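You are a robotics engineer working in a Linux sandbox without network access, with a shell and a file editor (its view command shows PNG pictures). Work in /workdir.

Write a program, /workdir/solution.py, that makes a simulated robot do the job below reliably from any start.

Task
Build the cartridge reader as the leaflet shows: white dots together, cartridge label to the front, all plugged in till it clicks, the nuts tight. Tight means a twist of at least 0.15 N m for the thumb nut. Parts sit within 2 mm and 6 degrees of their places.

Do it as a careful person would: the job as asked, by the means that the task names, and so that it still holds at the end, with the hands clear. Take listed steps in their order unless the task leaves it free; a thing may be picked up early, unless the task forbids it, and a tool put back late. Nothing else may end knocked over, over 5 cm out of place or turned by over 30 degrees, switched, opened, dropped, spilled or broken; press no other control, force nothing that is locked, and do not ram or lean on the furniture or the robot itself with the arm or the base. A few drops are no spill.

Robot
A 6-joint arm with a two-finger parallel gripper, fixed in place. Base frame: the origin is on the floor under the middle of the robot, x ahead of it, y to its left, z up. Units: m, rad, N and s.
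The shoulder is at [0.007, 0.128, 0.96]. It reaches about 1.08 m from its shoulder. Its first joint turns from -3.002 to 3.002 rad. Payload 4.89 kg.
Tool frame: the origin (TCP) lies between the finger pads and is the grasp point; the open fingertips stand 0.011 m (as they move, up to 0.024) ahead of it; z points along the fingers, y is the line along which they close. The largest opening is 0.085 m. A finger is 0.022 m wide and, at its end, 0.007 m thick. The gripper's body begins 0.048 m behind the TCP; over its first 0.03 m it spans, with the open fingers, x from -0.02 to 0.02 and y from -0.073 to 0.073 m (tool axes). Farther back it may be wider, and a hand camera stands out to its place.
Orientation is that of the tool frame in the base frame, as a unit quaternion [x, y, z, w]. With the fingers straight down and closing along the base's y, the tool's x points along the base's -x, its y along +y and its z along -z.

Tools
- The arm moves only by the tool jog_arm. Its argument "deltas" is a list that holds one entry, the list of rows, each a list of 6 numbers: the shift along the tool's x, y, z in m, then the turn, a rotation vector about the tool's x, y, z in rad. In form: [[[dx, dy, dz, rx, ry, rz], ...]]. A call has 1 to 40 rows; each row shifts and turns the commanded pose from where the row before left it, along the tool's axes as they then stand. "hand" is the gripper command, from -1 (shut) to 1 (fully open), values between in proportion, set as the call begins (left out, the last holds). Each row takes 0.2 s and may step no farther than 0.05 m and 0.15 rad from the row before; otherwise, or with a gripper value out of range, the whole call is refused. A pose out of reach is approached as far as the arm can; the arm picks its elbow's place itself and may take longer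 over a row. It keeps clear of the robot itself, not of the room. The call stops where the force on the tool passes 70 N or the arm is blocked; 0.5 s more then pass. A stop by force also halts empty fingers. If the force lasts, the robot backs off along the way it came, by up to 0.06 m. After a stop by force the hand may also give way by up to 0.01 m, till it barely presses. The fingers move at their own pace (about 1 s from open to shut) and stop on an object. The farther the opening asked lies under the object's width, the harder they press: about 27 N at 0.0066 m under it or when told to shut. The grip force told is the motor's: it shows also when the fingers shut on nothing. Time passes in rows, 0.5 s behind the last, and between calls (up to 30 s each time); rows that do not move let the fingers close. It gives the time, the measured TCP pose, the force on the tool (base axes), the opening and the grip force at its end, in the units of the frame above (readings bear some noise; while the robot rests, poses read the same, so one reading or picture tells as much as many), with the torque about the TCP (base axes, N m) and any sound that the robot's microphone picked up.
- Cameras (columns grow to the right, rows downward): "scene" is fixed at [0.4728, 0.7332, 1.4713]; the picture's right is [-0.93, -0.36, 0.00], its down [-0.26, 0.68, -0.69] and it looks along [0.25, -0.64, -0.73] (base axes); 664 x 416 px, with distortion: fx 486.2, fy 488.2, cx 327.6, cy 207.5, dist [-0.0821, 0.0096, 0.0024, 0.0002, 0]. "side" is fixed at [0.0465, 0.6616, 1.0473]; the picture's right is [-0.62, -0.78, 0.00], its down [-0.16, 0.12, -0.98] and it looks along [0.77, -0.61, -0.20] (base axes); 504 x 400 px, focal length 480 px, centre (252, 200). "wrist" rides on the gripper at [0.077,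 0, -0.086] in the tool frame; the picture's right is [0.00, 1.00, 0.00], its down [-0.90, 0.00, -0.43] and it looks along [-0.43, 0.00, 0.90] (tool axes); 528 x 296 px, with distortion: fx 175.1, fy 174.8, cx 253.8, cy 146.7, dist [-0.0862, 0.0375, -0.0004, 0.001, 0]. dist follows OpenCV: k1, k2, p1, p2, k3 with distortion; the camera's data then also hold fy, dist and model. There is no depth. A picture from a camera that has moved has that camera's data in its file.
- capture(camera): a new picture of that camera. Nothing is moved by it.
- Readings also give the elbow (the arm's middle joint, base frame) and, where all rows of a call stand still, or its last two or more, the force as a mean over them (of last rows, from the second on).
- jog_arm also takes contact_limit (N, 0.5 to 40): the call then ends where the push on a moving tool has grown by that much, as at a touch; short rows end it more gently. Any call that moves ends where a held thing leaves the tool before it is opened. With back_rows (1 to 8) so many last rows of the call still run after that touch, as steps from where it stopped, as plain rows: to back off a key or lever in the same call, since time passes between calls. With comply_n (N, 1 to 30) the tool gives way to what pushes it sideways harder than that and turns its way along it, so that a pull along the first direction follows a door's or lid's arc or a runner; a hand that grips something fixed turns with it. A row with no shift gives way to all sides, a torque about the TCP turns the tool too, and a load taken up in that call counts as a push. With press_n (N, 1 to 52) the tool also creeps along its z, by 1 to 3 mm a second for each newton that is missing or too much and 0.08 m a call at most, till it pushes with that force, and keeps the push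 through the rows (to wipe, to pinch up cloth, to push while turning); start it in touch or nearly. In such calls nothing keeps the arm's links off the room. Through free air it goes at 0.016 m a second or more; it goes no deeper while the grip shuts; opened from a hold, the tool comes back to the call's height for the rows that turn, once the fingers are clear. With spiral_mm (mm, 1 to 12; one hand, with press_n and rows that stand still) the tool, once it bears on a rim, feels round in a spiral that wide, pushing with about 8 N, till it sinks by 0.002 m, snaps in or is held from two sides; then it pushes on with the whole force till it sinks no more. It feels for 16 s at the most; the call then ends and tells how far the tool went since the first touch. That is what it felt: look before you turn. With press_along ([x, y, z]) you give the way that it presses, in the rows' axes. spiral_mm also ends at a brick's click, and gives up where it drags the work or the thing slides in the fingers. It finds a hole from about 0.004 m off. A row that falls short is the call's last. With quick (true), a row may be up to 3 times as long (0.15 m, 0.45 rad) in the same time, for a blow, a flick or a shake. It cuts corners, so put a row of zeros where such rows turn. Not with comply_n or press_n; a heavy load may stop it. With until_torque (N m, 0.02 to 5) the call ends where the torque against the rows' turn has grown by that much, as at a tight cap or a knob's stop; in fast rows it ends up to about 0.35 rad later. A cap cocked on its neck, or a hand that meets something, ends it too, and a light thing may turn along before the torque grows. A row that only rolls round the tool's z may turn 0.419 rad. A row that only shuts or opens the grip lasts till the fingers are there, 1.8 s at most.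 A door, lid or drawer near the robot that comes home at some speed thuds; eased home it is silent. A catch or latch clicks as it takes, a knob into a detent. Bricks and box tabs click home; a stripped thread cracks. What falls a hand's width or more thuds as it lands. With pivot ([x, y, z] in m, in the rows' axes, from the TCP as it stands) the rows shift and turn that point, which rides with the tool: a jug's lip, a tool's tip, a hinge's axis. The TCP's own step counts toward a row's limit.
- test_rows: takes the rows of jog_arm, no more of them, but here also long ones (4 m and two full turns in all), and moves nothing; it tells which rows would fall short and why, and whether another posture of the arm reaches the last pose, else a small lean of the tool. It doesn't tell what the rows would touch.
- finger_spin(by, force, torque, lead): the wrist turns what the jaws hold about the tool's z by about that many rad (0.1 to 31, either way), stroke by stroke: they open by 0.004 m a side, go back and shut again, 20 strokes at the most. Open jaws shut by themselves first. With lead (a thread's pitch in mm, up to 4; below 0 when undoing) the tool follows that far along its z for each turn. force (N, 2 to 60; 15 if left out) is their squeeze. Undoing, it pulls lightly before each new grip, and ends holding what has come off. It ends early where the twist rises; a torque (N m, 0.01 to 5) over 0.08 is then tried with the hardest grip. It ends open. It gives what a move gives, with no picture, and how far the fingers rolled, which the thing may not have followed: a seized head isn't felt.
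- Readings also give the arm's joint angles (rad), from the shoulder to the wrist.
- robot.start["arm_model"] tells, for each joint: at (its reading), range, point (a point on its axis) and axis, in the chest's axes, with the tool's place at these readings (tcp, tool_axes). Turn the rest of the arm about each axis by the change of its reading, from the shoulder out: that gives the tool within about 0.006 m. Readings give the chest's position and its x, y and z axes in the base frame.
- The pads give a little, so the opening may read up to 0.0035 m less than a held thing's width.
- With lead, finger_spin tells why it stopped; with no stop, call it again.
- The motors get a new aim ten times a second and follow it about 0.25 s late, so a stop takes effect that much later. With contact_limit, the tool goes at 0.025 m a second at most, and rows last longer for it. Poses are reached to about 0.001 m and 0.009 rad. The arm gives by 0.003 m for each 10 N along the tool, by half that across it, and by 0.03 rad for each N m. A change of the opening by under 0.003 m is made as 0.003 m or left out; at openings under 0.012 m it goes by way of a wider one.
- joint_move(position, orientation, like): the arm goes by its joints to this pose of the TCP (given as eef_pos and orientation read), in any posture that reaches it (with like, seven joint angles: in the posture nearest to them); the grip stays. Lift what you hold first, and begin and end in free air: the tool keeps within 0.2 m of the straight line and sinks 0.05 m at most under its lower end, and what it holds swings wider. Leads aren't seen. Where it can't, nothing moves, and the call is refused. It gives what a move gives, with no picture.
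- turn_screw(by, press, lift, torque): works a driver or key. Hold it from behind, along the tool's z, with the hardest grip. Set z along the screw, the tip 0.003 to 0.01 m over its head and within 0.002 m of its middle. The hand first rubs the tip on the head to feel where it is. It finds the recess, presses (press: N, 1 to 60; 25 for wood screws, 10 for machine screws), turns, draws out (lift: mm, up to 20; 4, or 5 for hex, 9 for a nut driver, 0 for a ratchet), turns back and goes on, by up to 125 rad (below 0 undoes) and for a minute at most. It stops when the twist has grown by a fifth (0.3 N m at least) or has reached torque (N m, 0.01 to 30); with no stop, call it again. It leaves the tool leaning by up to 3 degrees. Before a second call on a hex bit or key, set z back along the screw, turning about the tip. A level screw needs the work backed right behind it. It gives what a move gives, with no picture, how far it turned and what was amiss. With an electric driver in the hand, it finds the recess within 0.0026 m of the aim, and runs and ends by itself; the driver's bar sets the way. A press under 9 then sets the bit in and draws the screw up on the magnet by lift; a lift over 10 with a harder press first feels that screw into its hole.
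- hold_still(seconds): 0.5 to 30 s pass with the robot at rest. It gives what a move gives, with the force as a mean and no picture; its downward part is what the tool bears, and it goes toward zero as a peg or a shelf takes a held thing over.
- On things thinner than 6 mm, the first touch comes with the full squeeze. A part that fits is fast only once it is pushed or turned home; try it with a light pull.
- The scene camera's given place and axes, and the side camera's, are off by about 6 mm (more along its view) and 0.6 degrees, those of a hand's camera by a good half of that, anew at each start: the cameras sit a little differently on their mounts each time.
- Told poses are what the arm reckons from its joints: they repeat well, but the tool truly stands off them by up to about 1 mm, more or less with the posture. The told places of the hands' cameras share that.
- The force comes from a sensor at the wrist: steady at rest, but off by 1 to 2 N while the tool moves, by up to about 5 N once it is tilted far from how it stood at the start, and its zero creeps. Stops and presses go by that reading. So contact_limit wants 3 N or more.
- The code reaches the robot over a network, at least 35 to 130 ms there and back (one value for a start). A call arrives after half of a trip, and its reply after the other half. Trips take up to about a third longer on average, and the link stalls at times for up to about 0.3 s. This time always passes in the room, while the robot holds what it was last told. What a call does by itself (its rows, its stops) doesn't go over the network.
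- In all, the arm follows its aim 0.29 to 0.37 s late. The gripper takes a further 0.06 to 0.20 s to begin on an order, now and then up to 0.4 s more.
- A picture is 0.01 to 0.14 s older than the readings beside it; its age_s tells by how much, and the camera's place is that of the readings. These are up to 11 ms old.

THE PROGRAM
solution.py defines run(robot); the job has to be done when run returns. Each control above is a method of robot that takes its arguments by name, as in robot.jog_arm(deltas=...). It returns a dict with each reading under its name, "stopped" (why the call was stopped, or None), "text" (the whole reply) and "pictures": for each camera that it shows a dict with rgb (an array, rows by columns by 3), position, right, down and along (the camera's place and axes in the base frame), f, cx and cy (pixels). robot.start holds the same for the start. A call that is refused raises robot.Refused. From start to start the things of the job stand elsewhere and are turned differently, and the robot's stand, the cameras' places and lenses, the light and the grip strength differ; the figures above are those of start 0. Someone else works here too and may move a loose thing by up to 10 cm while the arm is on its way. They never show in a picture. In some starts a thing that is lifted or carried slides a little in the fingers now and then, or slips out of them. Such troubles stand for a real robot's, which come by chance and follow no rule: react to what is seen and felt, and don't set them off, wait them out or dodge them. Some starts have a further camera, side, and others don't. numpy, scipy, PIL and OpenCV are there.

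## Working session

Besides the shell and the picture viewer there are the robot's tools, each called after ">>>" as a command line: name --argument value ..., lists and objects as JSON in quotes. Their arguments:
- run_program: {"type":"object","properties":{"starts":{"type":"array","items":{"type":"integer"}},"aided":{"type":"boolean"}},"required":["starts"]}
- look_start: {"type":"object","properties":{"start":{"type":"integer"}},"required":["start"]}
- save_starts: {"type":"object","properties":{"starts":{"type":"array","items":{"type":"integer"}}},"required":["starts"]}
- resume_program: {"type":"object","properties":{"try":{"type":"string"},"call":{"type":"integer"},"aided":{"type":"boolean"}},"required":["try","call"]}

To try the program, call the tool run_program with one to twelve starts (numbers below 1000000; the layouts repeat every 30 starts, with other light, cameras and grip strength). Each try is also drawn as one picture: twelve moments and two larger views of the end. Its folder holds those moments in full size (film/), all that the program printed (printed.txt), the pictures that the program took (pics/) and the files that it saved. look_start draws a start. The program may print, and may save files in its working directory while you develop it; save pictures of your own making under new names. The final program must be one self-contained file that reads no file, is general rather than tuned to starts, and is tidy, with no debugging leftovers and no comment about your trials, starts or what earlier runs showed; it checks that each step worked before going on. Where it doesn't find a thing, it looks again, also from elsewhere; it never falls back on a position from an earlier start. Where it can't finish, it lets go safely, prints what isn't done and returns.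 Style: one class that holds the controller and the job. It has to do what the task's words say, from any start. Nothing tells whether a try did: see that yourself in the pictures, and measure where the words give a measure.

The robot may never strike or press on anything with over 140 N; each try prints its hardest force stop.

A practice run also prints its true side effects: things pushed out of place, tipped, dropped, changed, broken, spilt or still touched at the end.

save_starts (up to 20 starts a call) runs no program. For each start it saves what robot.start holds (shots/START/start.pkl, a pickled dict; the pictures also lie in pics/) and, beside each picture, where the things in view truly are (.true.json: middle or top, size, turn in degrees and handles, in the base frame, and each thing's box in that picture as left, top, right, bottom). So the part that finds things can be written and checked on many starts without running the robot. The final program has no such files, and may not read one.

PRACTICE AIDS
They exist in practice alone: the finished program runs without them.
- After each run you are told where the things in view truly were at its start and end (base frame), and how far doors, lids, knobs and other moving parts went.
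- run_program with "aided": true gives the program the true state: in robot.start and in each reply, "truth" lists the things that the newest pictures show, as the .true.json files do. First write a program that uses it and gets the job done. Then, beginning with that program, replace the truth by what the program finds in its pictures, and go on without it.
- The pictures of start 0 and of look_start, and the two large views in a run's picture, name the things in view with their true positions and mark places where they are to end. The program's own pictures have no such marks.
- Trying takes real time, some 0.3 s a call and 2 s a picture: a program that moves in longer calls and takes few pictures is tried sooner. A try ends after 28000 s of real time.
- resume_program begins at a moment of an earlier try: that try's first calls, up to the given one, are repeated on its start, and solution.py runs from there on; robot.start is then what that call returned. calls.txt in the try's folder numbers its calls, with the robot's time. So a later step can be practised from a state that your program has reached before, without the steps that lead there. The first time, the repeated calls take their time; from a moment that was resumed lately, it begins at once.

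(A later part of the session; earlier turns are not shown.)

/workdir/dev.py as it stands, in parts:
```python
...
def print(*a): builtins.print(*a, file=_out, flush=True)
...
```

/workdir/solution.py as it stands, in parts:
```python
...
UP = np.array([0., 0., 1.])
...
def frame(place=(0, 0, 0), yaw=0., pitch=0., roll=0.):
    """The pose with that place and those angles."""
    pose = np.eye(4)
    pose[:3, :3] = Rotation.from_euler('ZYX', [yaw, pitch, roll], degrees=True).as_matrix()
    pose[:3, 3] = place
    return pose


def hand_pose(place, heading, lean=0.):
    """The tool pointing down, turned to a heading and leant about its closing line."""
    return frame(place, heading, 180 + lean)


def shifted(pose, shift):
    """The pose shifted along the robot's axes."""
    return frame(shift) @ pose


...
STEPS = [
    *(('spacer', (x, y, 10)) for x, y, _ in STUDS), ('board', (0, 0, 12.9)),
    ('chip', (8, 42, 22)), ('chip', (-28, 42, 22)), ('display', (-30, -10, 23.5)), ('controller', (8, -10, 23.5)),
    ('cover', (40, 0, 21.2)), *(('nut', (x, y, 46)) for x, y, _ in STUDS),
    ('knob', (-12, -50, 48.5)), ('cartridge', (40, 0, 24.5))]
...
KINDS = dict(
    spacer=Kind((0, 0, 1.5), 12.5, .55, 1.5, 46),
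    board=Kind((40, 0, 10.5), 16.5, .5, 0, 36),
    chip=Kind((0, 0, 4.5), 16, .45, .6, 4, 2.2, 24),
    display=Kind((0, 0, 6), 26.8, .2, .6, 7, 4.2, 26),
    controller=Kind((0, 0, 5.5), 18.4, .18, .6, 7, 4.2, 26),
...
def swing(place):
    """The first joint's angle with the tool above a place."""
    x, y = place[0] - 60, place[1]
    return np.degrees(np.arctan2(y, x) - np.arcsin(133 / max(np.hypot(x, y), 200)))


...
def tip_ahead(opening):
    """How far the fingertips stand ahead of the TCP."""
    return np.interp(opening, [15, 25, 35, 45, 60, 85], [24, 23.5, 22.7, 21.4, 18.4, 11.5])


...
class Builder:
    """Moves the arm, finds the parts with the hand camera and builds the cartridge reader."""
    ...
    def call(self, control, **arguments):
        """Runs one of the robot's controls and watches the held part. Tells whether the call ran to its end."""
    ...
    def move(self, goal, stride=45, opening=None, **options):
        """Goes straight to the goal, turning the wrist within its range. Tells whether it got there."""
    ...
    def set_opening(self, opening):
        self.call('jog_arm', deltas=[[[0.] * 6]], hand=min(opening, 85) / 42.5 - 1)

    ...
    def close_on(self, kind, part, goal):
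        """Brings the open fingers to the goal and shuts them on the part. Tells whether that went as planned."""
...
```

View /workdir/v/a.png

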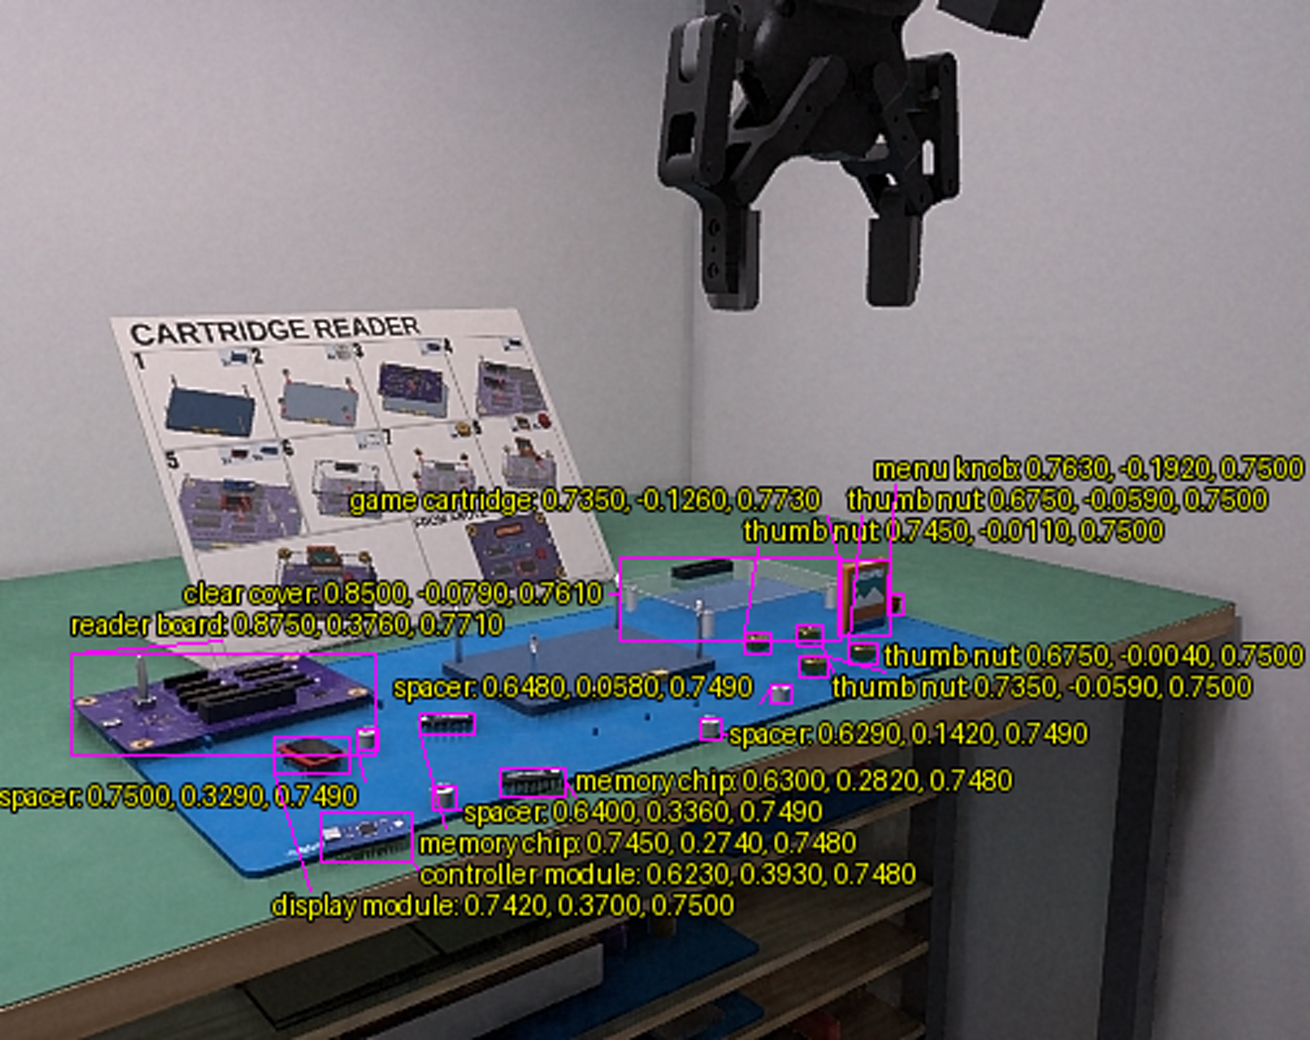

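>>> run_program --starts '[137,138,139,140,141,142,143,144,145,146,147,148]' --aided false

```text
start 137: the program ran to its end; ended at 1596 s after 694 calls; force stops 0; side effects: none; picture: runs/042_start137/film.png
truly, at the start (base frame, m): spacer middle [0.698, 0.081, 0.749], turned -61.0 degrees; spacer middle [0.694, 0.003, 0.749], turned -7.0 degrees; spacer middle [0.728, 0.251, 0.749], turned 25.0 degrees; spacer middle [0.743, 0.066, 0.749], turned -143.0 degrees; reader board middle [0.9, 0.351, 0.771], turned -90.0 degrees; clear cover middle [0.887, -0.067, 0.761], turned -98.0 degrees; memory chip middle [0.771, 0.259, 0.748], turned -178.0 degrees; memory chip middle [0.667, 0.285, 0.746], turned -125.0 degrees; controller module middle [0.785, 0.361, 0.751], turned -90.0 degrees; display module middle [0.671, 0.394, 0.748], turned 67.0 degrees; thumb nut middle [0.785, -0.004, 0.75], turned -90.0 degrees; thumb nut middle [0.785, -0.059, 0.75], turned -90.0 degrees; thumb nut middle [0.725, -0.004, 0.75], turned -90.0 degrees; thumb nut middle [0.71, -0.053, 0.75], turned 56.0 degrees; menu knob middle [0.704, -0.103, 0.751], turned 54.0 degrees; game cartridge middle [0.785, -0.126, 0.773], turned -90.0 degrees
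truly, at the end (base frame, m): spacer middle [0.784, 0.211, 0.759], turned -70.0 degrees; spacer middle [0.784, 0.061, 0.759], turned 9.0 degrees; spacer middle [0.887, 0.061, 0.759], turned 49.0 degrees; spacer middle [0.888, 0.211, 0.759], turned -163.0 degrees; reader board middle [0.836, 0.135, 0.784], turned -90.0 degrees; clear cover middle [0.836, 0.135, 0.782], turned -90.0 degrees; memory chip middle [0.844, 0.177, 0.77], turned -90.0 degrees; memory chip middle [0.808, 0.177, 0.77], turned -90.0 degrees; controller module middle [0.844, 0.125, 0.774], turned -90.0 degrees; display module middle [0.806, 0.125, 0.774], turned -90.0 degrees; thumb nut middle [0.784, 0.211, 0.796], turned -119.0 degrees; thumb nut middle [0.888, 0.211, 0.796], turned -97.0 degrees; thumb nut middle [0.888, 0.061, 0.796], turned -119.0 degrees; thumb nut middle [0.784, 0.061, 0.796], turned 7.0 degrees; menu knob middle [0.824, 0.085, 0.8], turned 47.0 degrees; game cartridge middle [0.876, 0.136, 0.798], turned -90.0 degrees
Another try at the cover: it wouldn't go into its place.
The cartridge reader is built.

start 138: the program ran to its end; ended at 1581 s after 654 calls; force stops 0; side effects: none; picture: runs/042_start138/film.png
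truly, at the start (base frame, m): spacer middle [0.621, -0.077, 0.747], turned 158.0 degrees; spacer middle [0.677, 0.138, 0.749], turned -121.0 degrees; spacer middle [0.709, -0.073, 0.749], turned -75.0 degrees; spacer middle [0.636, 0.14, 0.749], turned -149.0 degrees; reader board middle [0.876, 0.327, 0.769], turned 172.0 degrees; clear cover middle [0.85, -0.179, 0.761], turned -90.0 degrees; memory chip middle [0.801, 0.151, 0.748], turned -160.0 degrees; memory chip middle [0.631, 0.019, 0.748], turned -11.0 degrees; controller module middle [0.747, 0.309, 0.751], turned 129.0 degrees; display module middle [0.632, 0.27, 0.75], turned -1.0 degrees; thumb nut middle [0.75, -0.115, 0.75], turned 43.0 degrees; thumb nut middle [0.735, -0.159, 0.75], turned -90.0 degrees; thumb nut middle [0.675, -0.104, 0.75], turned -90.0 degrees; thumb nut middle [0.686, -0.173, 0.75], turned -31.0 degrees; menu knob middle [0.693, -0.339, 0.747], turned 114.0 degrees; game cartridge middle [0.735, -0.226, 0.773], turned -90.0 degrees
truly, at the end (base frame, m): spacer middle [0.734, -0.039, 0.759], turned 137.0 degrees; spacer middle [0.735, 0.112, 0.759], turned -112.0 degrees; spacer middle [0.838, -0.039, 0.759], turned -87.0 degrees; spacer middle [0.839, 0.111, 0.759], turned -157.0 degrees; reader board middle [0.786, 0.036, 0.784], turned -90.0 degrees; clear cover middle [0.787, 0.037, 0.782], turned -90.0 degrees; memory chip middle [0.794, 0.078, 0.77], turned -90.0 degrees; memory chip middle [0.758, 0.078, 0.77], turned -90.0 degrees; controller module middle [0.794, 0.026, 0.774], turned -90.0 degrees; display module middle [0.756, 0.026, 0.774], turned -90.0 degrees; thumb nut middle [0.838, -0.039, 0.796], turned 13.0 degrees; thumb nut middle [0.838, 0.111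, 0.796], turned -105.0 degrees; thumb nut middle [0.734, -0.039, 0.796], turned -141.0 degrees; thumb nut middle [0.734, 0.111, 0.796], turned -61.0 degrees; menu knob middle [0.774, -0.014, 0.8], turned 120.0 degrees; game cartridge middle [0.826, 0.036, 0.798], turned -90.0 degrees
The cartridge reader is built.

start 139: the program ran to its end; ended at 1579 s after 679 calls; force stops 0; side effects: none; picture: runs/042_start139/film.png
truly, at the start (base frame, m): spacer middle [0.495, 0.251, 0.749], turned -119.0 degrees; spacer middle [0.527, 0.169, 0.749], turned -95.0 degrees; spacer middle [0.595, 0.296, 0.749], turned 99.0 degrees; spacer middle [0.479, 0.084, 0.749], turned 158.0 degrees; reader board middle [0.71, 0.322, 0.771], turned -42.0 degrees; clear cover middle [0.7, -0.129, 0.761], turned -90.0 degrees; memory chip middle [0.593, 0.222, 0.748], turned 44.0 degrees; memory chip middle [0.475, 0.156, 0.746], turned -71.0 degrees; controller module middle [0.47, 0.336, 0.75], turned 49.0 degrees; display module middle [0.525, 0.311, 0.75], turned -90.0 degrees; thumb nut middle [0.585, -0.054, 0.75], turned -90.0 degrees; thumb nut middle [0.585, -0.109, 0.75], turned -90.0 degrees; thumb nut middle [0.528, -0.044, 0.75], turned 7.0 degrees; thumb nut middle [0.525, -0.109, 0.75], turned -90.0 degrees; menu knob middle [0.501, -0.147, 0.751], turned -176.0 degrees; game cartridge middle [0.585, -0.176, 0.773], turned -90.0 degrees
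truly, at the end (base frame, m): reader board middle [0.637, 0.086, 0.784], turned -90.0 degrees; clear cover middle [0.637, 0.086, 0.782], turned -90.0 degrees; memory chip middle [0.645, 0.128, 0.77], turned -90.0 degrees; memory chip middle [0.609, 0.129, 0.77], turned -90.0 degrees; controller module middle [0.645, 0.076, 0.774], turned -90.0 degrees; display module middle [0.607, 0.076, 0.774], turned -90.0 degrees; thumb nut middle [0.688, 0.011, 0.796], turned -126.0 degrees; thumb nut middle [0.689, 0.161, 0.796], turned -106.0 degrees; thumb nut middle [0.585, 0.162, 0.796], turned -41.0 degrees; thumb nut middle [0.584, 0.012, 0.796], turned -138.0 degrees; menu knob middle [0.625, 0.036, 0.8], turned 176.0 degrees; game cartridge middle [0.677, 0.086, 0.798], turned -91.0 degrees; reader base middle [0.636, 0.086, 0.772], turned -90.0 degrees; reader kit mat middle [0.626, 0.086, 0.746], turned -90.0 degrees; cartridge reader leaflet middle [0.961, 0.18, 0.873], turned -98.0 degrees
The cartridge reader is built.

start 140: the program ran to its end; ended at 1569 s after 700 calls; force stops 0; side effects: none; picture: runs/042_start140/film.png
truly, at the start (base frame, m): spacer middle [0.542, 0.121, 0.749], turned -171.0 degrees; spacer middle [0.52, 0.186, 0.748], turned 140.0 degrees; spacer middle [0.563, 0.201, 0.749], turned -99.0 degrees; spacer middle [0.518, 0.338, 0.747], turned -80.0 degrees; reader board middle [0.75, 0.401, 0.771], turned -90.0 degrees; clear cover middle [0.75, -0.029, 0.761], turned -90.0 degrees; memory chip middle [0.635, 0.336, 0.748], turned -90.0 degrees; memory chip middle [0.594, 0.341, 0.748], turned -116.0 degrees; controller module middle [0.522, 0.407, 0.748], turned -95.0 degrees; display module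 middle [0.599, 0.413, 0.75], turned 125.0 degrees; thumb nut middle [0.635, 0.046, 0.75], turned -90.0 degrees; thumb nut middle [0.635, -0.009, 0.75], turned -90.0 degrees; thumb nut middle [0.575, 0.046, 0.75], turned -90.0 degrees; thumb nut middle [0.588, -0.012, 0.75], turned -152.0 degrees; menu knob middle [0.594, -0.178, 0.747], turned 124.0 degrees; game cartridge middle [0.635, -0.076, 0.773], turned -90.0 degrees
truly, at the end (base frame, m): spacer middle [0.634, 0.262, 0.759], turned -167.0 degrees; spacer middle [0.738, 0.261, 0.759], turned 176.0 degrees; spacer middle [0.739, 0.111, 0.759], turned -106.0 degrees; spacer middle [0.635, 0.111, 0.759], turned -60.0 degrees; reader board middle [0.687, 0.187, 0.784], turned -90.0 degrees; clear cover middle [0.687, 0.187, 0.782], turned -90.0 degrees; memory chip middle [0.659, 0.229, 0.77], turned -90.0 degrees; memory chip middle [0.695, 0.229, 0.77], turned -90.0 degrees; controller module middle [0.695, 0.177, 0.774], turned -90.0 degrees; display module middle [0.657, 0.177, 0.774], turned -90.0 degrees; thumb nut middle [0.738, 0.111, 0.796], turned -115.0 degrees; thumb nut middle [0.634, 0.262, 0.796], turned -94.0 degrees; thumb nut middle [0.738, 0.261, 0.796], turned -119.0 degrees; thumb nut middle [0.634, 0.112, 0.796], turned 171.0 degrees; menu knob middle [0.675, 0.137, 0.8], turned 122.0 degrees; game cartridge middle [0.727, 0.186, 0.798], turned -90.0 degrees
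The cartridge reader is built.

start 141: the program ran to its end; ended at 1609 s after 737 calls; force stops 0; side effects: none; picture: runs/042_start141/film.png
truly, at the start (base frame, m): spacer middle [0.632, 0.102, 0.749], turned 94.0 degrees; spacer middle [0.617, -0.017, 0.745], turned -103.0 degrees; spacer middle [0.632, 0.048, 0.749], turned 93.0 degrees; spacer middle [0.675, -0.01, 0.749], turned 54.0 degrees; reader board middle [0.85, 0.201, 0.771], turned -90.0 degrees; clear cover middle [0.854, -0.202, 0.761], turned -173.0 degrees; memory chip middle [0.751, 0.156, 0.748], turned -36.0 degrees; memory chip middle [0.645, -0.067, 0.748], turned -167.0 degrees; controller module middle [0.636, 0.277, 0.751], turned -49.0 degrees; display module middle [0.706, 0.222, 0.75], turned -103.0 degrees; thumb nut middle [0.735, -0.154, 0.75], turned -90.0 degrees; thumb nut middle [0.735, -0.209, 0.75], turned -90.0 degrees; thumb nut middle [0.675, -0.154, 0.75], turned -90.0 degrees; thumb nut middle [0.675, -0.209, 0.75], turned -90.0 degrees; menu knob middle [0.675, -0.343, 0.749], turned 107.0 degrees; game cartridge middle [0.735, -0.276, 0.773], turned -90.0 degrees
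truly, at the end (base frame, m): reader board middle [0.787, -0.014, 0.784], turned -90.0 degrees; clear cover middle [0.787, -0.014, 0.782], turned -90.0 degrees; memory chip middle [0.759, 0.028, 0.77], turned -90.0 degrees; memory chip middle [0.795, 0.028, 0.77], turned -90.0 degrees; controller module middle [0.795, -0.024, 0.775], turned -90.0 degrees; display module middle [0.757, -0.024, 0.774], turned -90.0 degrees; thumb nut middle [0.838, -0.089, 0.796], turned -127.0 degrees; thumb nut middle [0.838, 0.061, 0.796], turned -107.0 degrees; thumb nut middle [0.734, -0.089, 0.796], turned -142.0 degrees; thumb nut middle [0.734, 0.061, 0.796], turned -126.0 degrees; menu knob middle [0.775, -0.064, 0.8], turned 158.0 degrees; game cartridge middle [0.827, -0.014, 0.798], turned -90.0 degrees; reader base middle [0.786, -0.014, 0.772], turned -90.0 degrees; reader kit mat middle [0.775, -0.014, 0.746], turned -90.0 degrees; cartridge reader leaflet middle [1.126, 0.054, 0.873], turned -97.0 degrees
Another try at the controller: it slipped out of the fingers.
Another try at the cover: it slipped out of the fingers.
The cartridge reader is built.

start 142: the program ran to its end; ended at 1485 s after 606 calls; force stops 0; side effects: none; picture: runs/042_start142/film.png
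truly, at the start (base frame, m): spacer middle [0.583, 0.007, 0.749], turned -149.0 degrees; spacer middle [0.62, 0.045, 0.749], turned 176.0 degrees; spacer middle [0.583, 0.179, 0.749], turned -162.0 degrees; spacer middle [0.577, -0.14, 0.749], turned -88.0 degrees; reader board middle [0.814, 0.239, 0.771], turned -64.0 degrees; clear cover middle [0.8, -0.229, 0.761], turned -90.0 degrees; memory chip middle [0.678, 0.167, 0.748], turned -30.0 degrees; memory chip middle [0.616, 0.1, 0.748], turned -27.0 degrees; controller module middle [0.593, 0.259, 0.751], turned -180.0 degrees; display module middle [0.625, 0.211, 0.75], turned -90.0 degrees; thumb nut middle [0.679, -0.137, 0.75], turned 125.0 degrees; thumb nut middle [0.685, -0.209, 0.75], turned -90.0 degrees; thumb nut middle [0.625, -0.154, 0.75], turned -90.0 degrees; thumb nut middle [0.625, -0.209, 0.75], turned -90.0 degrees; menu knob middle [0.586, -0.328, 0.751], turned 51.0 degrees; game cartridge middle [0.685, -0.276, 0.773], turned -90.0 degrees
truly, at the end (base frame, m): spacer middle [0.685, -0.089, 0.759], turned -148.0 degrees; spacer middle [0.788, 0.061, 0.759], turned 141.0 degrees; spacer middle [0.684, 0.061, 0.759], turned -154.0 degrees; spacer middle [0.789, -0.089, 0.759], turned -95.0 degrees; reader board middle [0.736, -0.014, 0.784], turned -90.0 degrees; clear cover middle [0.736, -0.014, 0.782], turned -90.0 degrees; memory chip middle [0.708, 0.028, 0.77], turned -90.0 degrees; memory chip middle [0.744, 0.028, 0.77], turned -90.0 degrees; controller module middle [0.744, -0.025, 0.774], turned -90.0 degrees; display module middle [0.706, -0.025, 0.774], turned -90.0 degrees; thumb nut middle [0.684, 0.061, 0.796], turned 122.0 degrees; thumb nut middle [0.788, 0.061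, 0.796], turned -112.0 degrees; thumb nut middle [0.788, -0.089, 0.796], turned -133.0 degrees; thumb nut middle [0.684, -0.089, 0.796], turned -143.0 degrees; menu knob middle [0.724, -0.064, 0.8], turned 52.0 degrees; game cartridge middle [0.776, -0.014, 0.798], turned -90.0 degrees
The cartridge reader is built.

start 143: the program ran to its end; ended at 1617 s after 711 calls; force stops 0; side effects: none; picture: runs/042_start143/film.png
truly, at the start (base frame, m): spacer middle [0.605, 0.159, 0.749], turned 72.0 degrees; spacer middle [0.604, 0.074, 0.749], turned 119.0 degrees; spacer middle [0.564, 0.189, 0.746], turned -97.0 degrees; spacer middle [0.586, 0.236, 0.749], turned 40.0 degrees; reader board middle [0.8, 0.351, 0.771], turned -90.0 degrees; clear cover middle [0.826, -0.079, 0.759], turned 165.0 degrees; memory chip middle [0.677, 0.259, 0.748], turned 22.0 degrees; memory chip middle [0.583, 0.306, 0.748], turned -21.0 degrees; controller module middle [0.685, 0.361, 0.751], turned -90.0 degrees; display module middle [0.589, 0.368, 0.75], turned 67.0 degrees; thumb nut middle [0.685, -0.004, 0.75], turned -90.0 degrees; thumb nut middle [0.685, -0.059, 0.75], turned -90.0 degrees; thumb nut middle [0.644, 0.003, 0.75], turned 77.0 degrees; thumb nut middle [0.625, -0.059, 0.75], turned -90.0 degrees; menu knob middle [0.617, -0.223, 0.747], turned 131.0 degrees; game cartridge middle [0.685, -0.126, 0.773], turned -90.0 degrees
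truly, at the end (base frame, m): spacer middle [0.789, 0.211, 0.759], turned 69.0 degrees; spacer middle [0.685, 0.212, 0.759], turned 110.0 degrees; spacer middle [0.683, 0.062, 0.759], turned 46.0 degrees; spacer middle [0.787, 0.061, 0.759], turned 34.0 degrees; reader board middle [0.736, 0.136, 0.784], turned -91.0 degrees; clear cover middle [0.736, 0.136, 0.782], turned -91.0 degrees; memory chip middle [0.745, 0.178, 0.77], turned -91.0 degrees; memory chip middle [0.709, 0.179, 0.77], turned -91.0 degrees; controller module middle [0.744, 0.126, 0.775], turned -91.0 degrees; display module middle [0.706, 0.127, 0.774], turned -91.0 degrees; thumb nut middle [0.787, 0.061, 0.796], turned -118.0 degrees; thumb nut middle [0.789, 0.211, 0.796], turned -99.0 degrees; thumb nut middle [0.685, 0.212, 0.796], turned 43.0 degrees; thumb nut middle [0.683, 0.062, 0.796], turned -127.0 degrees; menu knob middle [0.724, 0.087, 0.8], turned 126.0 degrees; game cartridge middle [0.776, 0.136, 0.798], turned -91.0 degrees
Another try at the spacer: the grip missed it.
The cartridge reader is built.

start 144: the program ran to its end; ended at 1831 s after 811 calls; force stops 0; side effects: none; picture: runs/042_start144/film.png
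truly, at the start (base frame, m): spacer middle [0.535, 0.174, 0.749], turned 55.0 degrees; spacer middle [0.581, 0.191, 0.749], turned -25.0 degrees; spacer middle [0.582, -0.008, 0.749], turned 89.0 degrees; spacer middle [0.541, 0.025, 0.749], turned 145.0 degrees; reader board middle [0.761, 0.291, 0.768], turned -179.0 degrees; clear cover middle [0.792, -0.128, 0.761], turned 76.0 degrees; memory chip middle [0.622, 0.207, 0.748], turned 139.0 degrees; memory chip middle [0.573, 0.278, 0.748], turned 152.0 degrees; controller module middle [0.635, 0.311, 0.751], turned -90.0 degrees; display module middle [0.55, 0.33, 0.75], turned -6.0 degrees; thumb nut middle [0.618, -0.049, 0.75], turned 85.0 degrees; thumb nut middle [0.635, -0.109, 0.75], turned -90.0 degrees; thumb nut middle [0.575, -0.054, 0.75], turned -90.0 degrees; thumb nut middle [0.575, -0.109, 0.75], turned -90.0 degrees; menu knob middle [0.718, -0.257, 0.747], turned 6.0 degrees; game cartridge middle [0.635, -0.176, 0.773], turned -90.0 degrees
truly, at the end (base frame, m): spacer middle [0.635, 0.011, 0.759], turned 70.0 degrees; spacer middle [0.739, 0.011, 0.759], turned -4.0 degrees; spacer middle [0.634, 0.161, 0.759], turned 94.0 degrees; spacer middle [0.738, 0.161, 0.759], turned 145.0 degrees; reader board middle [0.687, 0.086, 0.784], turned -90.0 degrees; clear cover middle [0.687, 0.086, 0.782], turned -90.0 degrees; memory chip middle [0.658, 0.128, 0.77], turned -90.0 degrees; memory chip middle [0.694, 0.128, 0.77], turned -90.0 degrees; controller module middle [0.695, 0.075, 0.775], turned -90.0 degrees; display module middle [0.657, 0.076, 0.774], turned -90.0 degrees; thumb nut middle [0.738, 0.161, 0.796], turned 45.0 degrees; thumb nut middle [0.634, 0.161, 0.796], turned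 -103.0 degrees; thumb nut middle [0.738, 0.011, 0.796], turned -123.0 degrees; thumb nut middle [0.634, 0.011, 0.796], turned -133.0 degrees; menu knob middle [0.675, 0.036, 0.8], turned 4.0 degrees; game cartridge middle [0.727, 0.086, 0.798], turned -90.0 degrees
Another try at the spacer: it slipped out of the fingers.
Another try at the chip: it slipped out of the fingers.
Another try at the chip: it slipped out of the fingers.
The cartridge reader is built.

start 145: the program ran to its end; ended at 1546 s after 656 calls; force stops 0; side effects: none; picture: runs/042_start145/film.png
truly, at the start (base frame, m): spacer middle [0.487, 0.151, 0.749], turned 152.0 degrees; spacer middle [0.487, 0.055, 0.749], turned -78.0 degrees; spacer middle [0.535, -0.031, 0.749], turned 1.0 degrees; spacer middle [0.467, -0.122, 0.745], turned -9.0 degrees; reader board middle [0.72, 0.262, 0.771], turned 144.0 degrees; clear cover middle [0.7, -0.179, 0.761], turned -90.0 degrees; memory chip middle [0.585, 0.164, 0.748], turned -89.0 degrees; memory chip middle [0.53, 0.045, 0.748], turned 4.0 degrees; controller module middle [0.574, 0.255, 0.751], turned 136.0 degrees; display module middle [0.494, 0.328, 0.75], turned 104.0 degrees; thumb nut middle [0.595, -0.088, 0.75], turned 94.0 degrees; thumb nut middle [0.585, -0.159, 0.75], turned -90.0 degrees; thumb nut middle [0.518, -0.095, 0.75], turned 54.0 degrees; thumb nut middle [0.525, -0.159, 0.75], turned -90.0 degrees; menu knob middle [0.477, -0.34, 0.747], turned 96.0 degrees; game cartridge middle [0.585, -0.226, 0.773], turned -90.0 degrees
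truly, at the end (base frame, m): spacer middle [0.585, 0.112, 0.759], turned 156.0 degrees; spacer middle [0.688, -0.039, 0.759], turned -75.0 degrees; spacer middle [0.688, 0.112, 0.759], turned -1.0 degrees; spacer middle [0.585, -0.039, 0.759], turned -40.0 degrees; reader board middle [0.637, 0.036, 0.784], turned -90.0 degrees; clear cover middle [0.637, 0.036, 0.782], turned -90.0 degrees; memory chip middle [0.645, 0.078, 0.77], turned -90.0 degrees; memory chip middle [0.609, 0.078, 0.77], turned -90.0 degrees; controller module middle [0.645, 0.026, 0.775], turned -90.0 degrees; display module middle [0.607, 0.026, 0.774], turned -90.0 degrees; thumb nut middle [0.688, 0.111, 0.796], turned 96.0 degrees; thumb nut middle [0.688, -0.039, 0.796], turned -108.0 degrees; thumb nut middle [0.584, 0.111, 0.796], turned 16.0 degrees; thumb nut middle [0.584, -0.039, 0.796], turned -136.0 degrees; menu knob middle [0.625, -0.014, 0.8], turned 103.0 degrees; game cartridge middle [0.677, 0.036, 0.798], turned -90.0 degrees
The cartridge reader is built.

start 146: the program ran to its end; ended at 1514 s after 659 calls; force stops 0; side effects: none; picture: runs/042_start146/film.png
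truly, at the start (base frame, m): spacer middle [0.731, -0.024, 0.749], turned -39.0 degrees; spacer middle [0.682, 0.213, 0.749], turned -41.0 degrees; spacer middle [0.65, 0.098, 0.749], turned 165.0 degrees; spacer middle [0.638, 0.005, 0.749], turned 33.0 degrees; reader board middle [0.85, 0.301, 0.771], turned -90.0 degrees; clear cover middle [0.85, -0.129, 0.761], turned -90.0 degrees; memory chip middle [0.735, 0.236, 0.748], turned -90.0 degrees; memory chip middle [0.63, 0.242, 0.746], turned 88.0 degrees; controller module middle [0.648, 0.408, 0.75], turned 26.0 degrees; display module middle [0.742, 0.364, 0.75], turned -20.0 degrees; thumb nut middle [0.748, -0.067, 0.75], turned 179.0 degrees; thumb nut middle [0.735, -0.109, 0.75], turned -90.0 degrees; thumb nut middle [0.657, -0.056, 0.75], turned 9.0 degrees; thumb nut middle [0.675, -0.109, 0.75], turned -90.0 degrees; menu knob middle [0.646, -0.162, 0.751], turned -144.0 degrees; game cartridge middle [0.735, -0.176, 0.773], turned -90.0 degrees
truly, at the end (base frame, m): spacer middle [0.839, 0.011, 0.759], turned -4.0 degrees; spacer middle [0.735, 0.011, 0.759], turned -33.0 degrees; spacer middle [0.734, 0.161, 0.759], turned 157.0 degrees; spacer middle [0.838, 0.161, 0.759], turned 36.0 degrees; reader board middle [0.787, 0.086, 0.784], turned -90.0 degrees; clear cover middle [0.787, 0.086, 0.782], turned -90.0 degrees; memory chip middle [0.795, 0.128, 0.77], turned -90.0 degrees; memory chip middle [0.759, 0.128, 0.77], turned -90.0 degrees; controller module middle [0.795, 0.076, 0.775], turned -90.0 degrees; display module middle [0.757, 0.076, 0.774], turned -90.0 degrees; thumb nut middle [0.734, 0.161, 0.796], turned 152.0 degrees; thumb nut middle [0.838, 0.161, 0.796], turned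 -103.0 degrees; thumb nut middle [0.838, 0.011, 0.796], turned -34.0 degrees; thumb nut middle [0.734, 0.011, 0.796], turned -130.0 degrees; menu knob middle [0.775, 0.036, 0.8], turned -142.0 degrees; game cartridge middle [0.827, 0.086, 0.798], turned -90.0 degrees
The cartridge reader is built.

start 147: the program ran to its end; ended at 1701 s after 713 calls; force stops 0; side effects: none; picture: runs/042_start147/film.png
truly, at the start (base frame, m): spacer middle [0.477, 0.068, 0.749], turned 82.0 degrees; spacer middle [0.478, 0.126, 0.749], turned -72.0 degrees; spacer middle [0.483, 0.014, 0.749], turned 4.0 degrees; spacer middle [0.536, 0.0, 0.749], turned 21.0 degrees; reader board middle [0.716, 0.233, 0.771], turned 159.0 degrees; clear cover middle [0.7, -0.179, 0.761], turned -90.0 degrees; memory chip middle [0.587, 0.155, 0.748], turned -17.0 degrees; memory chip middle [0.472, 0.183, 0.748], turned -138.0 degrees; controller module middle [0.585, 0.261, 0.751], turned -90.0 degrees; display module middle [0.494, 0.302, 0.75], turned 82.0 degrees; thumb nut middle [0.585, -0.104, 0.75], turned -90.0 degrees; thumb nut middle [0.585, -0.159, 0.75], turned -90.0 degrees; thumb nut middle [0.525, -0.104, 0.75], turned -90.0 degrees; thumb nut middle [0.505, -0.179, 0.75], turned -53.0 degrees; menu knob middle [0.702, -0.316, 0.747], turned 25.0 degrees; game cartridge middle [0.585, -0.226, 0.773], turned -90.0 degrees
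truly, at the end (base frame, m): spacer middle [0.688, 0.111, 0.759], turned 92.0 degrees; spacer middle [0.584, -0.039, 0.759], turned -71.0 degrees; spacer middle [0.688, -0.039, 0.759], turned 4.0 degrees; spacer middle [0.584, 0.111, 0.759], turned 36.0 degrees; reader board middle [0.636, 0.036, 0.784], turned -90.0 degrees; clear cover middle [0.636, 0.036, 0.782], turned -90.0 degrees; memory chip middle [0.644, 0.078, 0.77], turned -90.0 degrees; memory chip middle [0.608, 0.078, 0.77], turned -90.0 degrees; controller module middle [0.644, 0.026, 0.774], turned -90.0 degrees; display module middle [0.606, 0.026, 0.774], turned -90.0 degrees; thumb nut middle [0.687, -0.039, 0.796], turned -131.0 degrees; thumb nut middle [0.687, 0.111, 0.796], turned -138.0 degrees; thumb nut middle [0.583, 0.111, 0.796], turned -137.0 degrees; thumb nut middle [0.583, -0.039, 0.796], turned -92.0 degrees; menu knob middle [0.624, -0.014, 0.8], turned 21.0 degrees; game cartridge middle [0.676, 0.036, 0.798], turned -90.0 degrees
Another try at the controller: the grip missed it.
Another try at the nut: it slipped out of the fingers.
The cartridge reader is built.

start 148: the program ran to its end; ended at 1572 s after 718 calls; force stops 0; side effects: none; picture: runs/042_start148/film.png
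truly, at the start (base frame, m): spacer middle [0.615, 0.228, 0.745], turned 90.0 degrees; spacer middle [0.64, 0.074, 0.749], turned 76.0 degrees; spacer middle [0.634, 0.386, 0.749], turned -16.0 degrees; spacer middle [0.635, 0.111, 0.749], turned 119.0 degrees; reader board middle [0.85, 0.401, 0.771], turned -90.0 degrees; clear cover middle [0.878, -0.023, 0.761], turned -63.0 degrees; memory chip middle [0.722, 0.35, 0.748], turned 19.0 degrees; memory chip middle [0.686, 0.285, 0.748], turned 116.0 degrees; controller module middle [0.749, 0.457, 0.751], turned -153.0 degrees; display module middle [0.675, 0.411, 0.75], turned -90.0 degrees; thumb nut middle [0.726, 0.033, 0.75], turned 8.0 degrees; thumb nut middle [0.735, -0.009, 0.75], turned -90.0 degrees; thumb nut middle [0.675, 0.046, 0.75], turned -90.0 degrees; thumb nut middle [0.691, -0.023, 0.75], turned -104.0 degrees; menu knob middle [0.63, -0.125, 0.751], turned 161.0 degrees; game cartridge middle [0.735, -0.076, 0.773], turned -90.0 degrees
truly, at the end (base frame, m): spacer middle [0.839, 0.111, 0.759], turned 112.0 degrees; spacer middle [0.839, 0.261, 0.759], turned 63.0 degrees; spacer middle [0.735, 0.261, 0.759], turned -10.0 degrees; spacer middle [0.735, 0.111, 0.759], turned 116.0 degrees; reader board middle [0.787, 0.186, 0.784], turned -90.0 degrees; clear cover middle [0.787, 0.186, 0.782], turned -90.0 degrees; memory chip middle [0.794, 0.228, 0.77], turned -90.0 degrees; memory chip middle [0.758, 0.228, 0.77], turned -90.0 degrees; controller module middle [0.795, 0.176, 0.774], turned -90.0 degrees; display module middle [0.757, 0.176, 0.774], turned -90.0 degrees; thumb nut middle [0.838, 0.111, 0.796], turned -22.0 degrees; thumb nut middle [0.734, 0.261, 0.796], turned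 -93.0 degrees; thumb nut middle [0.838, 0.261, 0.796], turned -118.0 degrees; thumb nut middle [0.734, 0.111, 0.796], turned -146.0 degrees; menu knob middle [0.775, 0.136, 0.8], turned 169.0 degrees; game cartridge middle [0.827, 0.186, 0.798], turned -90.0 degrees
Another try at the spacer: the grip missed it.
Another try at the display: it slipped out of the fingers.
The cartridge reader is built.
```

```bash
cd /workdir && cp solution.py final_v12.py && tail -3 runs/042_start147/calls.txt && cat > gauge.py <<'P'


def run(robot):
    b = Builder(robot)
    def truth(name):
        return [t for t in robot.capture(camera='wrist')['truth'] if name in t['name']]
    board = truth('cover')[0]
    b.base = b.mat = frame([board['centre'][0] * 1000 - .7, board['centre'][1] * 1000, 744], board['yaw'] + 90)
    b.headroom = 30
    print('before', [(t['centre'], t['yaw']) for t in truth('nut')])
    for k in range(10, 14):
        seat = b.base @ frame(STEPS[k][1])
        b.bumps, b.headroom = [], 30
        part = frame(seat[:3, 3], swing(seat[:3, 3]) - 90)
        b.close_on('nut', part, part @ hand_pose(KINDS['nut'].tips + UP * tip_ahead(20), 90)); b.held = None
        b.call('hold_still', seconds=1); zero = b.reply['wrist_torque'][2]
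        yaw = lambda: min(truth('nut'), key=lambda t: np.linalg.norm(np.array(t['centre']) * 1000 - seat[:3, 3] - UP * 6))['yaw']
        series = [(0, yaw())]
        for n in range(18):
            b.call('jog_arm', deltas=[[[0, 0, 0, 0, 0, .02], [0.] * 6]]); t = round(b.reply['wrist_torque'][2] - zero, 2)
            series.append((t, yaw()))
            if t > .3: break
        print('nut', k - 9, '(torque, true turn):', series)
        b.aim = b.tool; b.set_opening(28); b.adrift = True
        b.move(shifted(b.aim, UP * 70), 12)
P
cat final_v12.py gauge.py > solution.py
```

```text
711 1699.1 s jog_arm
712 1699.2 s capture
713 1700.9 s jog_arm
```

>>> resume_program --try "042_start147" --call 713 --aided true

```text
start 147: the program ran to its end; ended at 1820 s after 126 calls; force stops 0; side effects: none; picture: runs/043_start147/film.png
truly, at the start (base frame, m): spacer middle [0.477, 0.068, 0.749], turned 82.0 degrees; spacer middle [0.478, 0.126, 0.749], turned -72.0 degrees; spacer middle [0.483, 0.014, 0.749], turned 4.0 degrees; spacer middle [0.536, 0.0, 0.749], turned 21.0 degrees; reader board middle [0.716, 0.233, 0.771], turned 159.0 degrees; clear cover middle [0.7, -0.179, 0.761], turned -90.0 degrees; memory chip middle [0.587, 0.155, 0.748], turned -17.0 degrees; memory chip middle [0.472, 0.183, 0.748], turned -138.0 degrees; controller module middle [0.585, 0.261, 0.751], turned -90.0 degrees; display module middle [0.494, 0.302, 0.75], turned 82.0 degrees; thumb nut middle [0.585, -0.104, 0.75], turned -90.0 degrees; thumb nut middle [0.585, -0.159, 0.75], turned -90.0 degrees; thumb nut middle [0.525, -0.104, 0.75], turned -90.0 degrees; thumb nut middle [0.505, -0.179, 0.75], turned -53.0 degrees; menu knob middle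 [0.702, -0.316, 0.747], turned 25.0 degrees; game cartridge middle [0.585, -0.226, 0.773], turned -90.0 degrees
truly, at the end (base frame, m): spacer middle [0.688, 0.111, 0.759], turned 92.0 degrees; spacer middle [0.584, -0.039, 0.759], turned -71.0 degrees; spacer middle [0.688, -0.039, 0.759], turned 4.0 degrees; spacer middle [0.584, 0.111, 0.759], turned 36.0 degrees; reader board middle [0.636, 0.036, 0.784], turned -90.0 degrees; clear cover middle [0.636, 0.036, 0.782], turned -90.0 degrees; memory chip middle [0.644, 0.078, 0.77], turned -90.0 degrees; memory chip middle [0.608, 0.078, 0.77], turned -90.0 degrees; controller module middle [0.644, 0.026, 0.774], turned -90.0 degrees; display module middle [0.606, 0.026, 0.774], turned -90.0 degrees; thumb nut middle [0.687, -0.039, 0.796], turned -132.0 degrees; thumb nut middle [0.687, 0.111, 0.796], turned -137.0 degrees; thumb nut middle [0.583, 0.111, 0.796], turned -136.0 degrees; thumb nut middle [0.583, -0.039, 0.796], turned -91.0 degrees; menu knob middle [0.624, -0.014, 0.8], turned 21.0 degrees; game cartridge middle [0.676, 0.036, 0.798], turned -90.0 degrees
before [([0.687, -0.039, 0.796], -131.0), ([0.687, 0.111, 0.796], -138.0), ([0.583, 0.111, 0.796], -137.0), ([0.583, -0.039, 0.796], -92.0)]
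nut 1 (torque, true turn): [(0, -138.0), (0.13, -138.0), (0.21, -138.0), (0.2, -138.0), (0.18, -138.0), (0.14, -138.0), (0.14, -138.0), (0.1, -138.0), (0.12, -138.0), (0.09, -138.0), (0.02, -138.0), (0.0, -138.0), (0.02, -138.0), (0.02, -138.0), (0.0, -138.0), (-0.04, -138.0), (-0.07, -138.0), (-0.06, -138.0), (0.0, -138.0)]
nut 2 (torque, true turn): [(0, -137.0), (0.17, -137.0), (0.11, -137.0), (0.16, -137.0), (0.11, -137.0), (0.13, -137.0), (0.07, -137.0), (0.11, -137.0), (0.03, -137.0), (0.04, -137.0), (0.05, -137.0), (0.02, -137.0), (0.0, -137.0), (-0.01, -137.0), (0.0, -137.0), (-0.04, -136.0), (0.0, -136.0), (0.11, -136.0), (0.13, -136.0)]
nut 3 (torque, true turn): [(0, -131.0), (0.13, -131.0), (0.23, -131.0), (0.27, -131.0), (0.29, -131.0), (0.33, -132.0)]
nut 4 (torque, true turn): [(0, -91.0), (0.07, -91.0), (0.13, -91.0), (0.21, -91.0), (0.28, -91.0), (0.36, -91.0)]
```

```bash
cd /workdir && cp final_v12.py solution.py && md5sum solution.py
```

```text
1867fb4f55a3c0694bc493954dc52db3  solution.py
```

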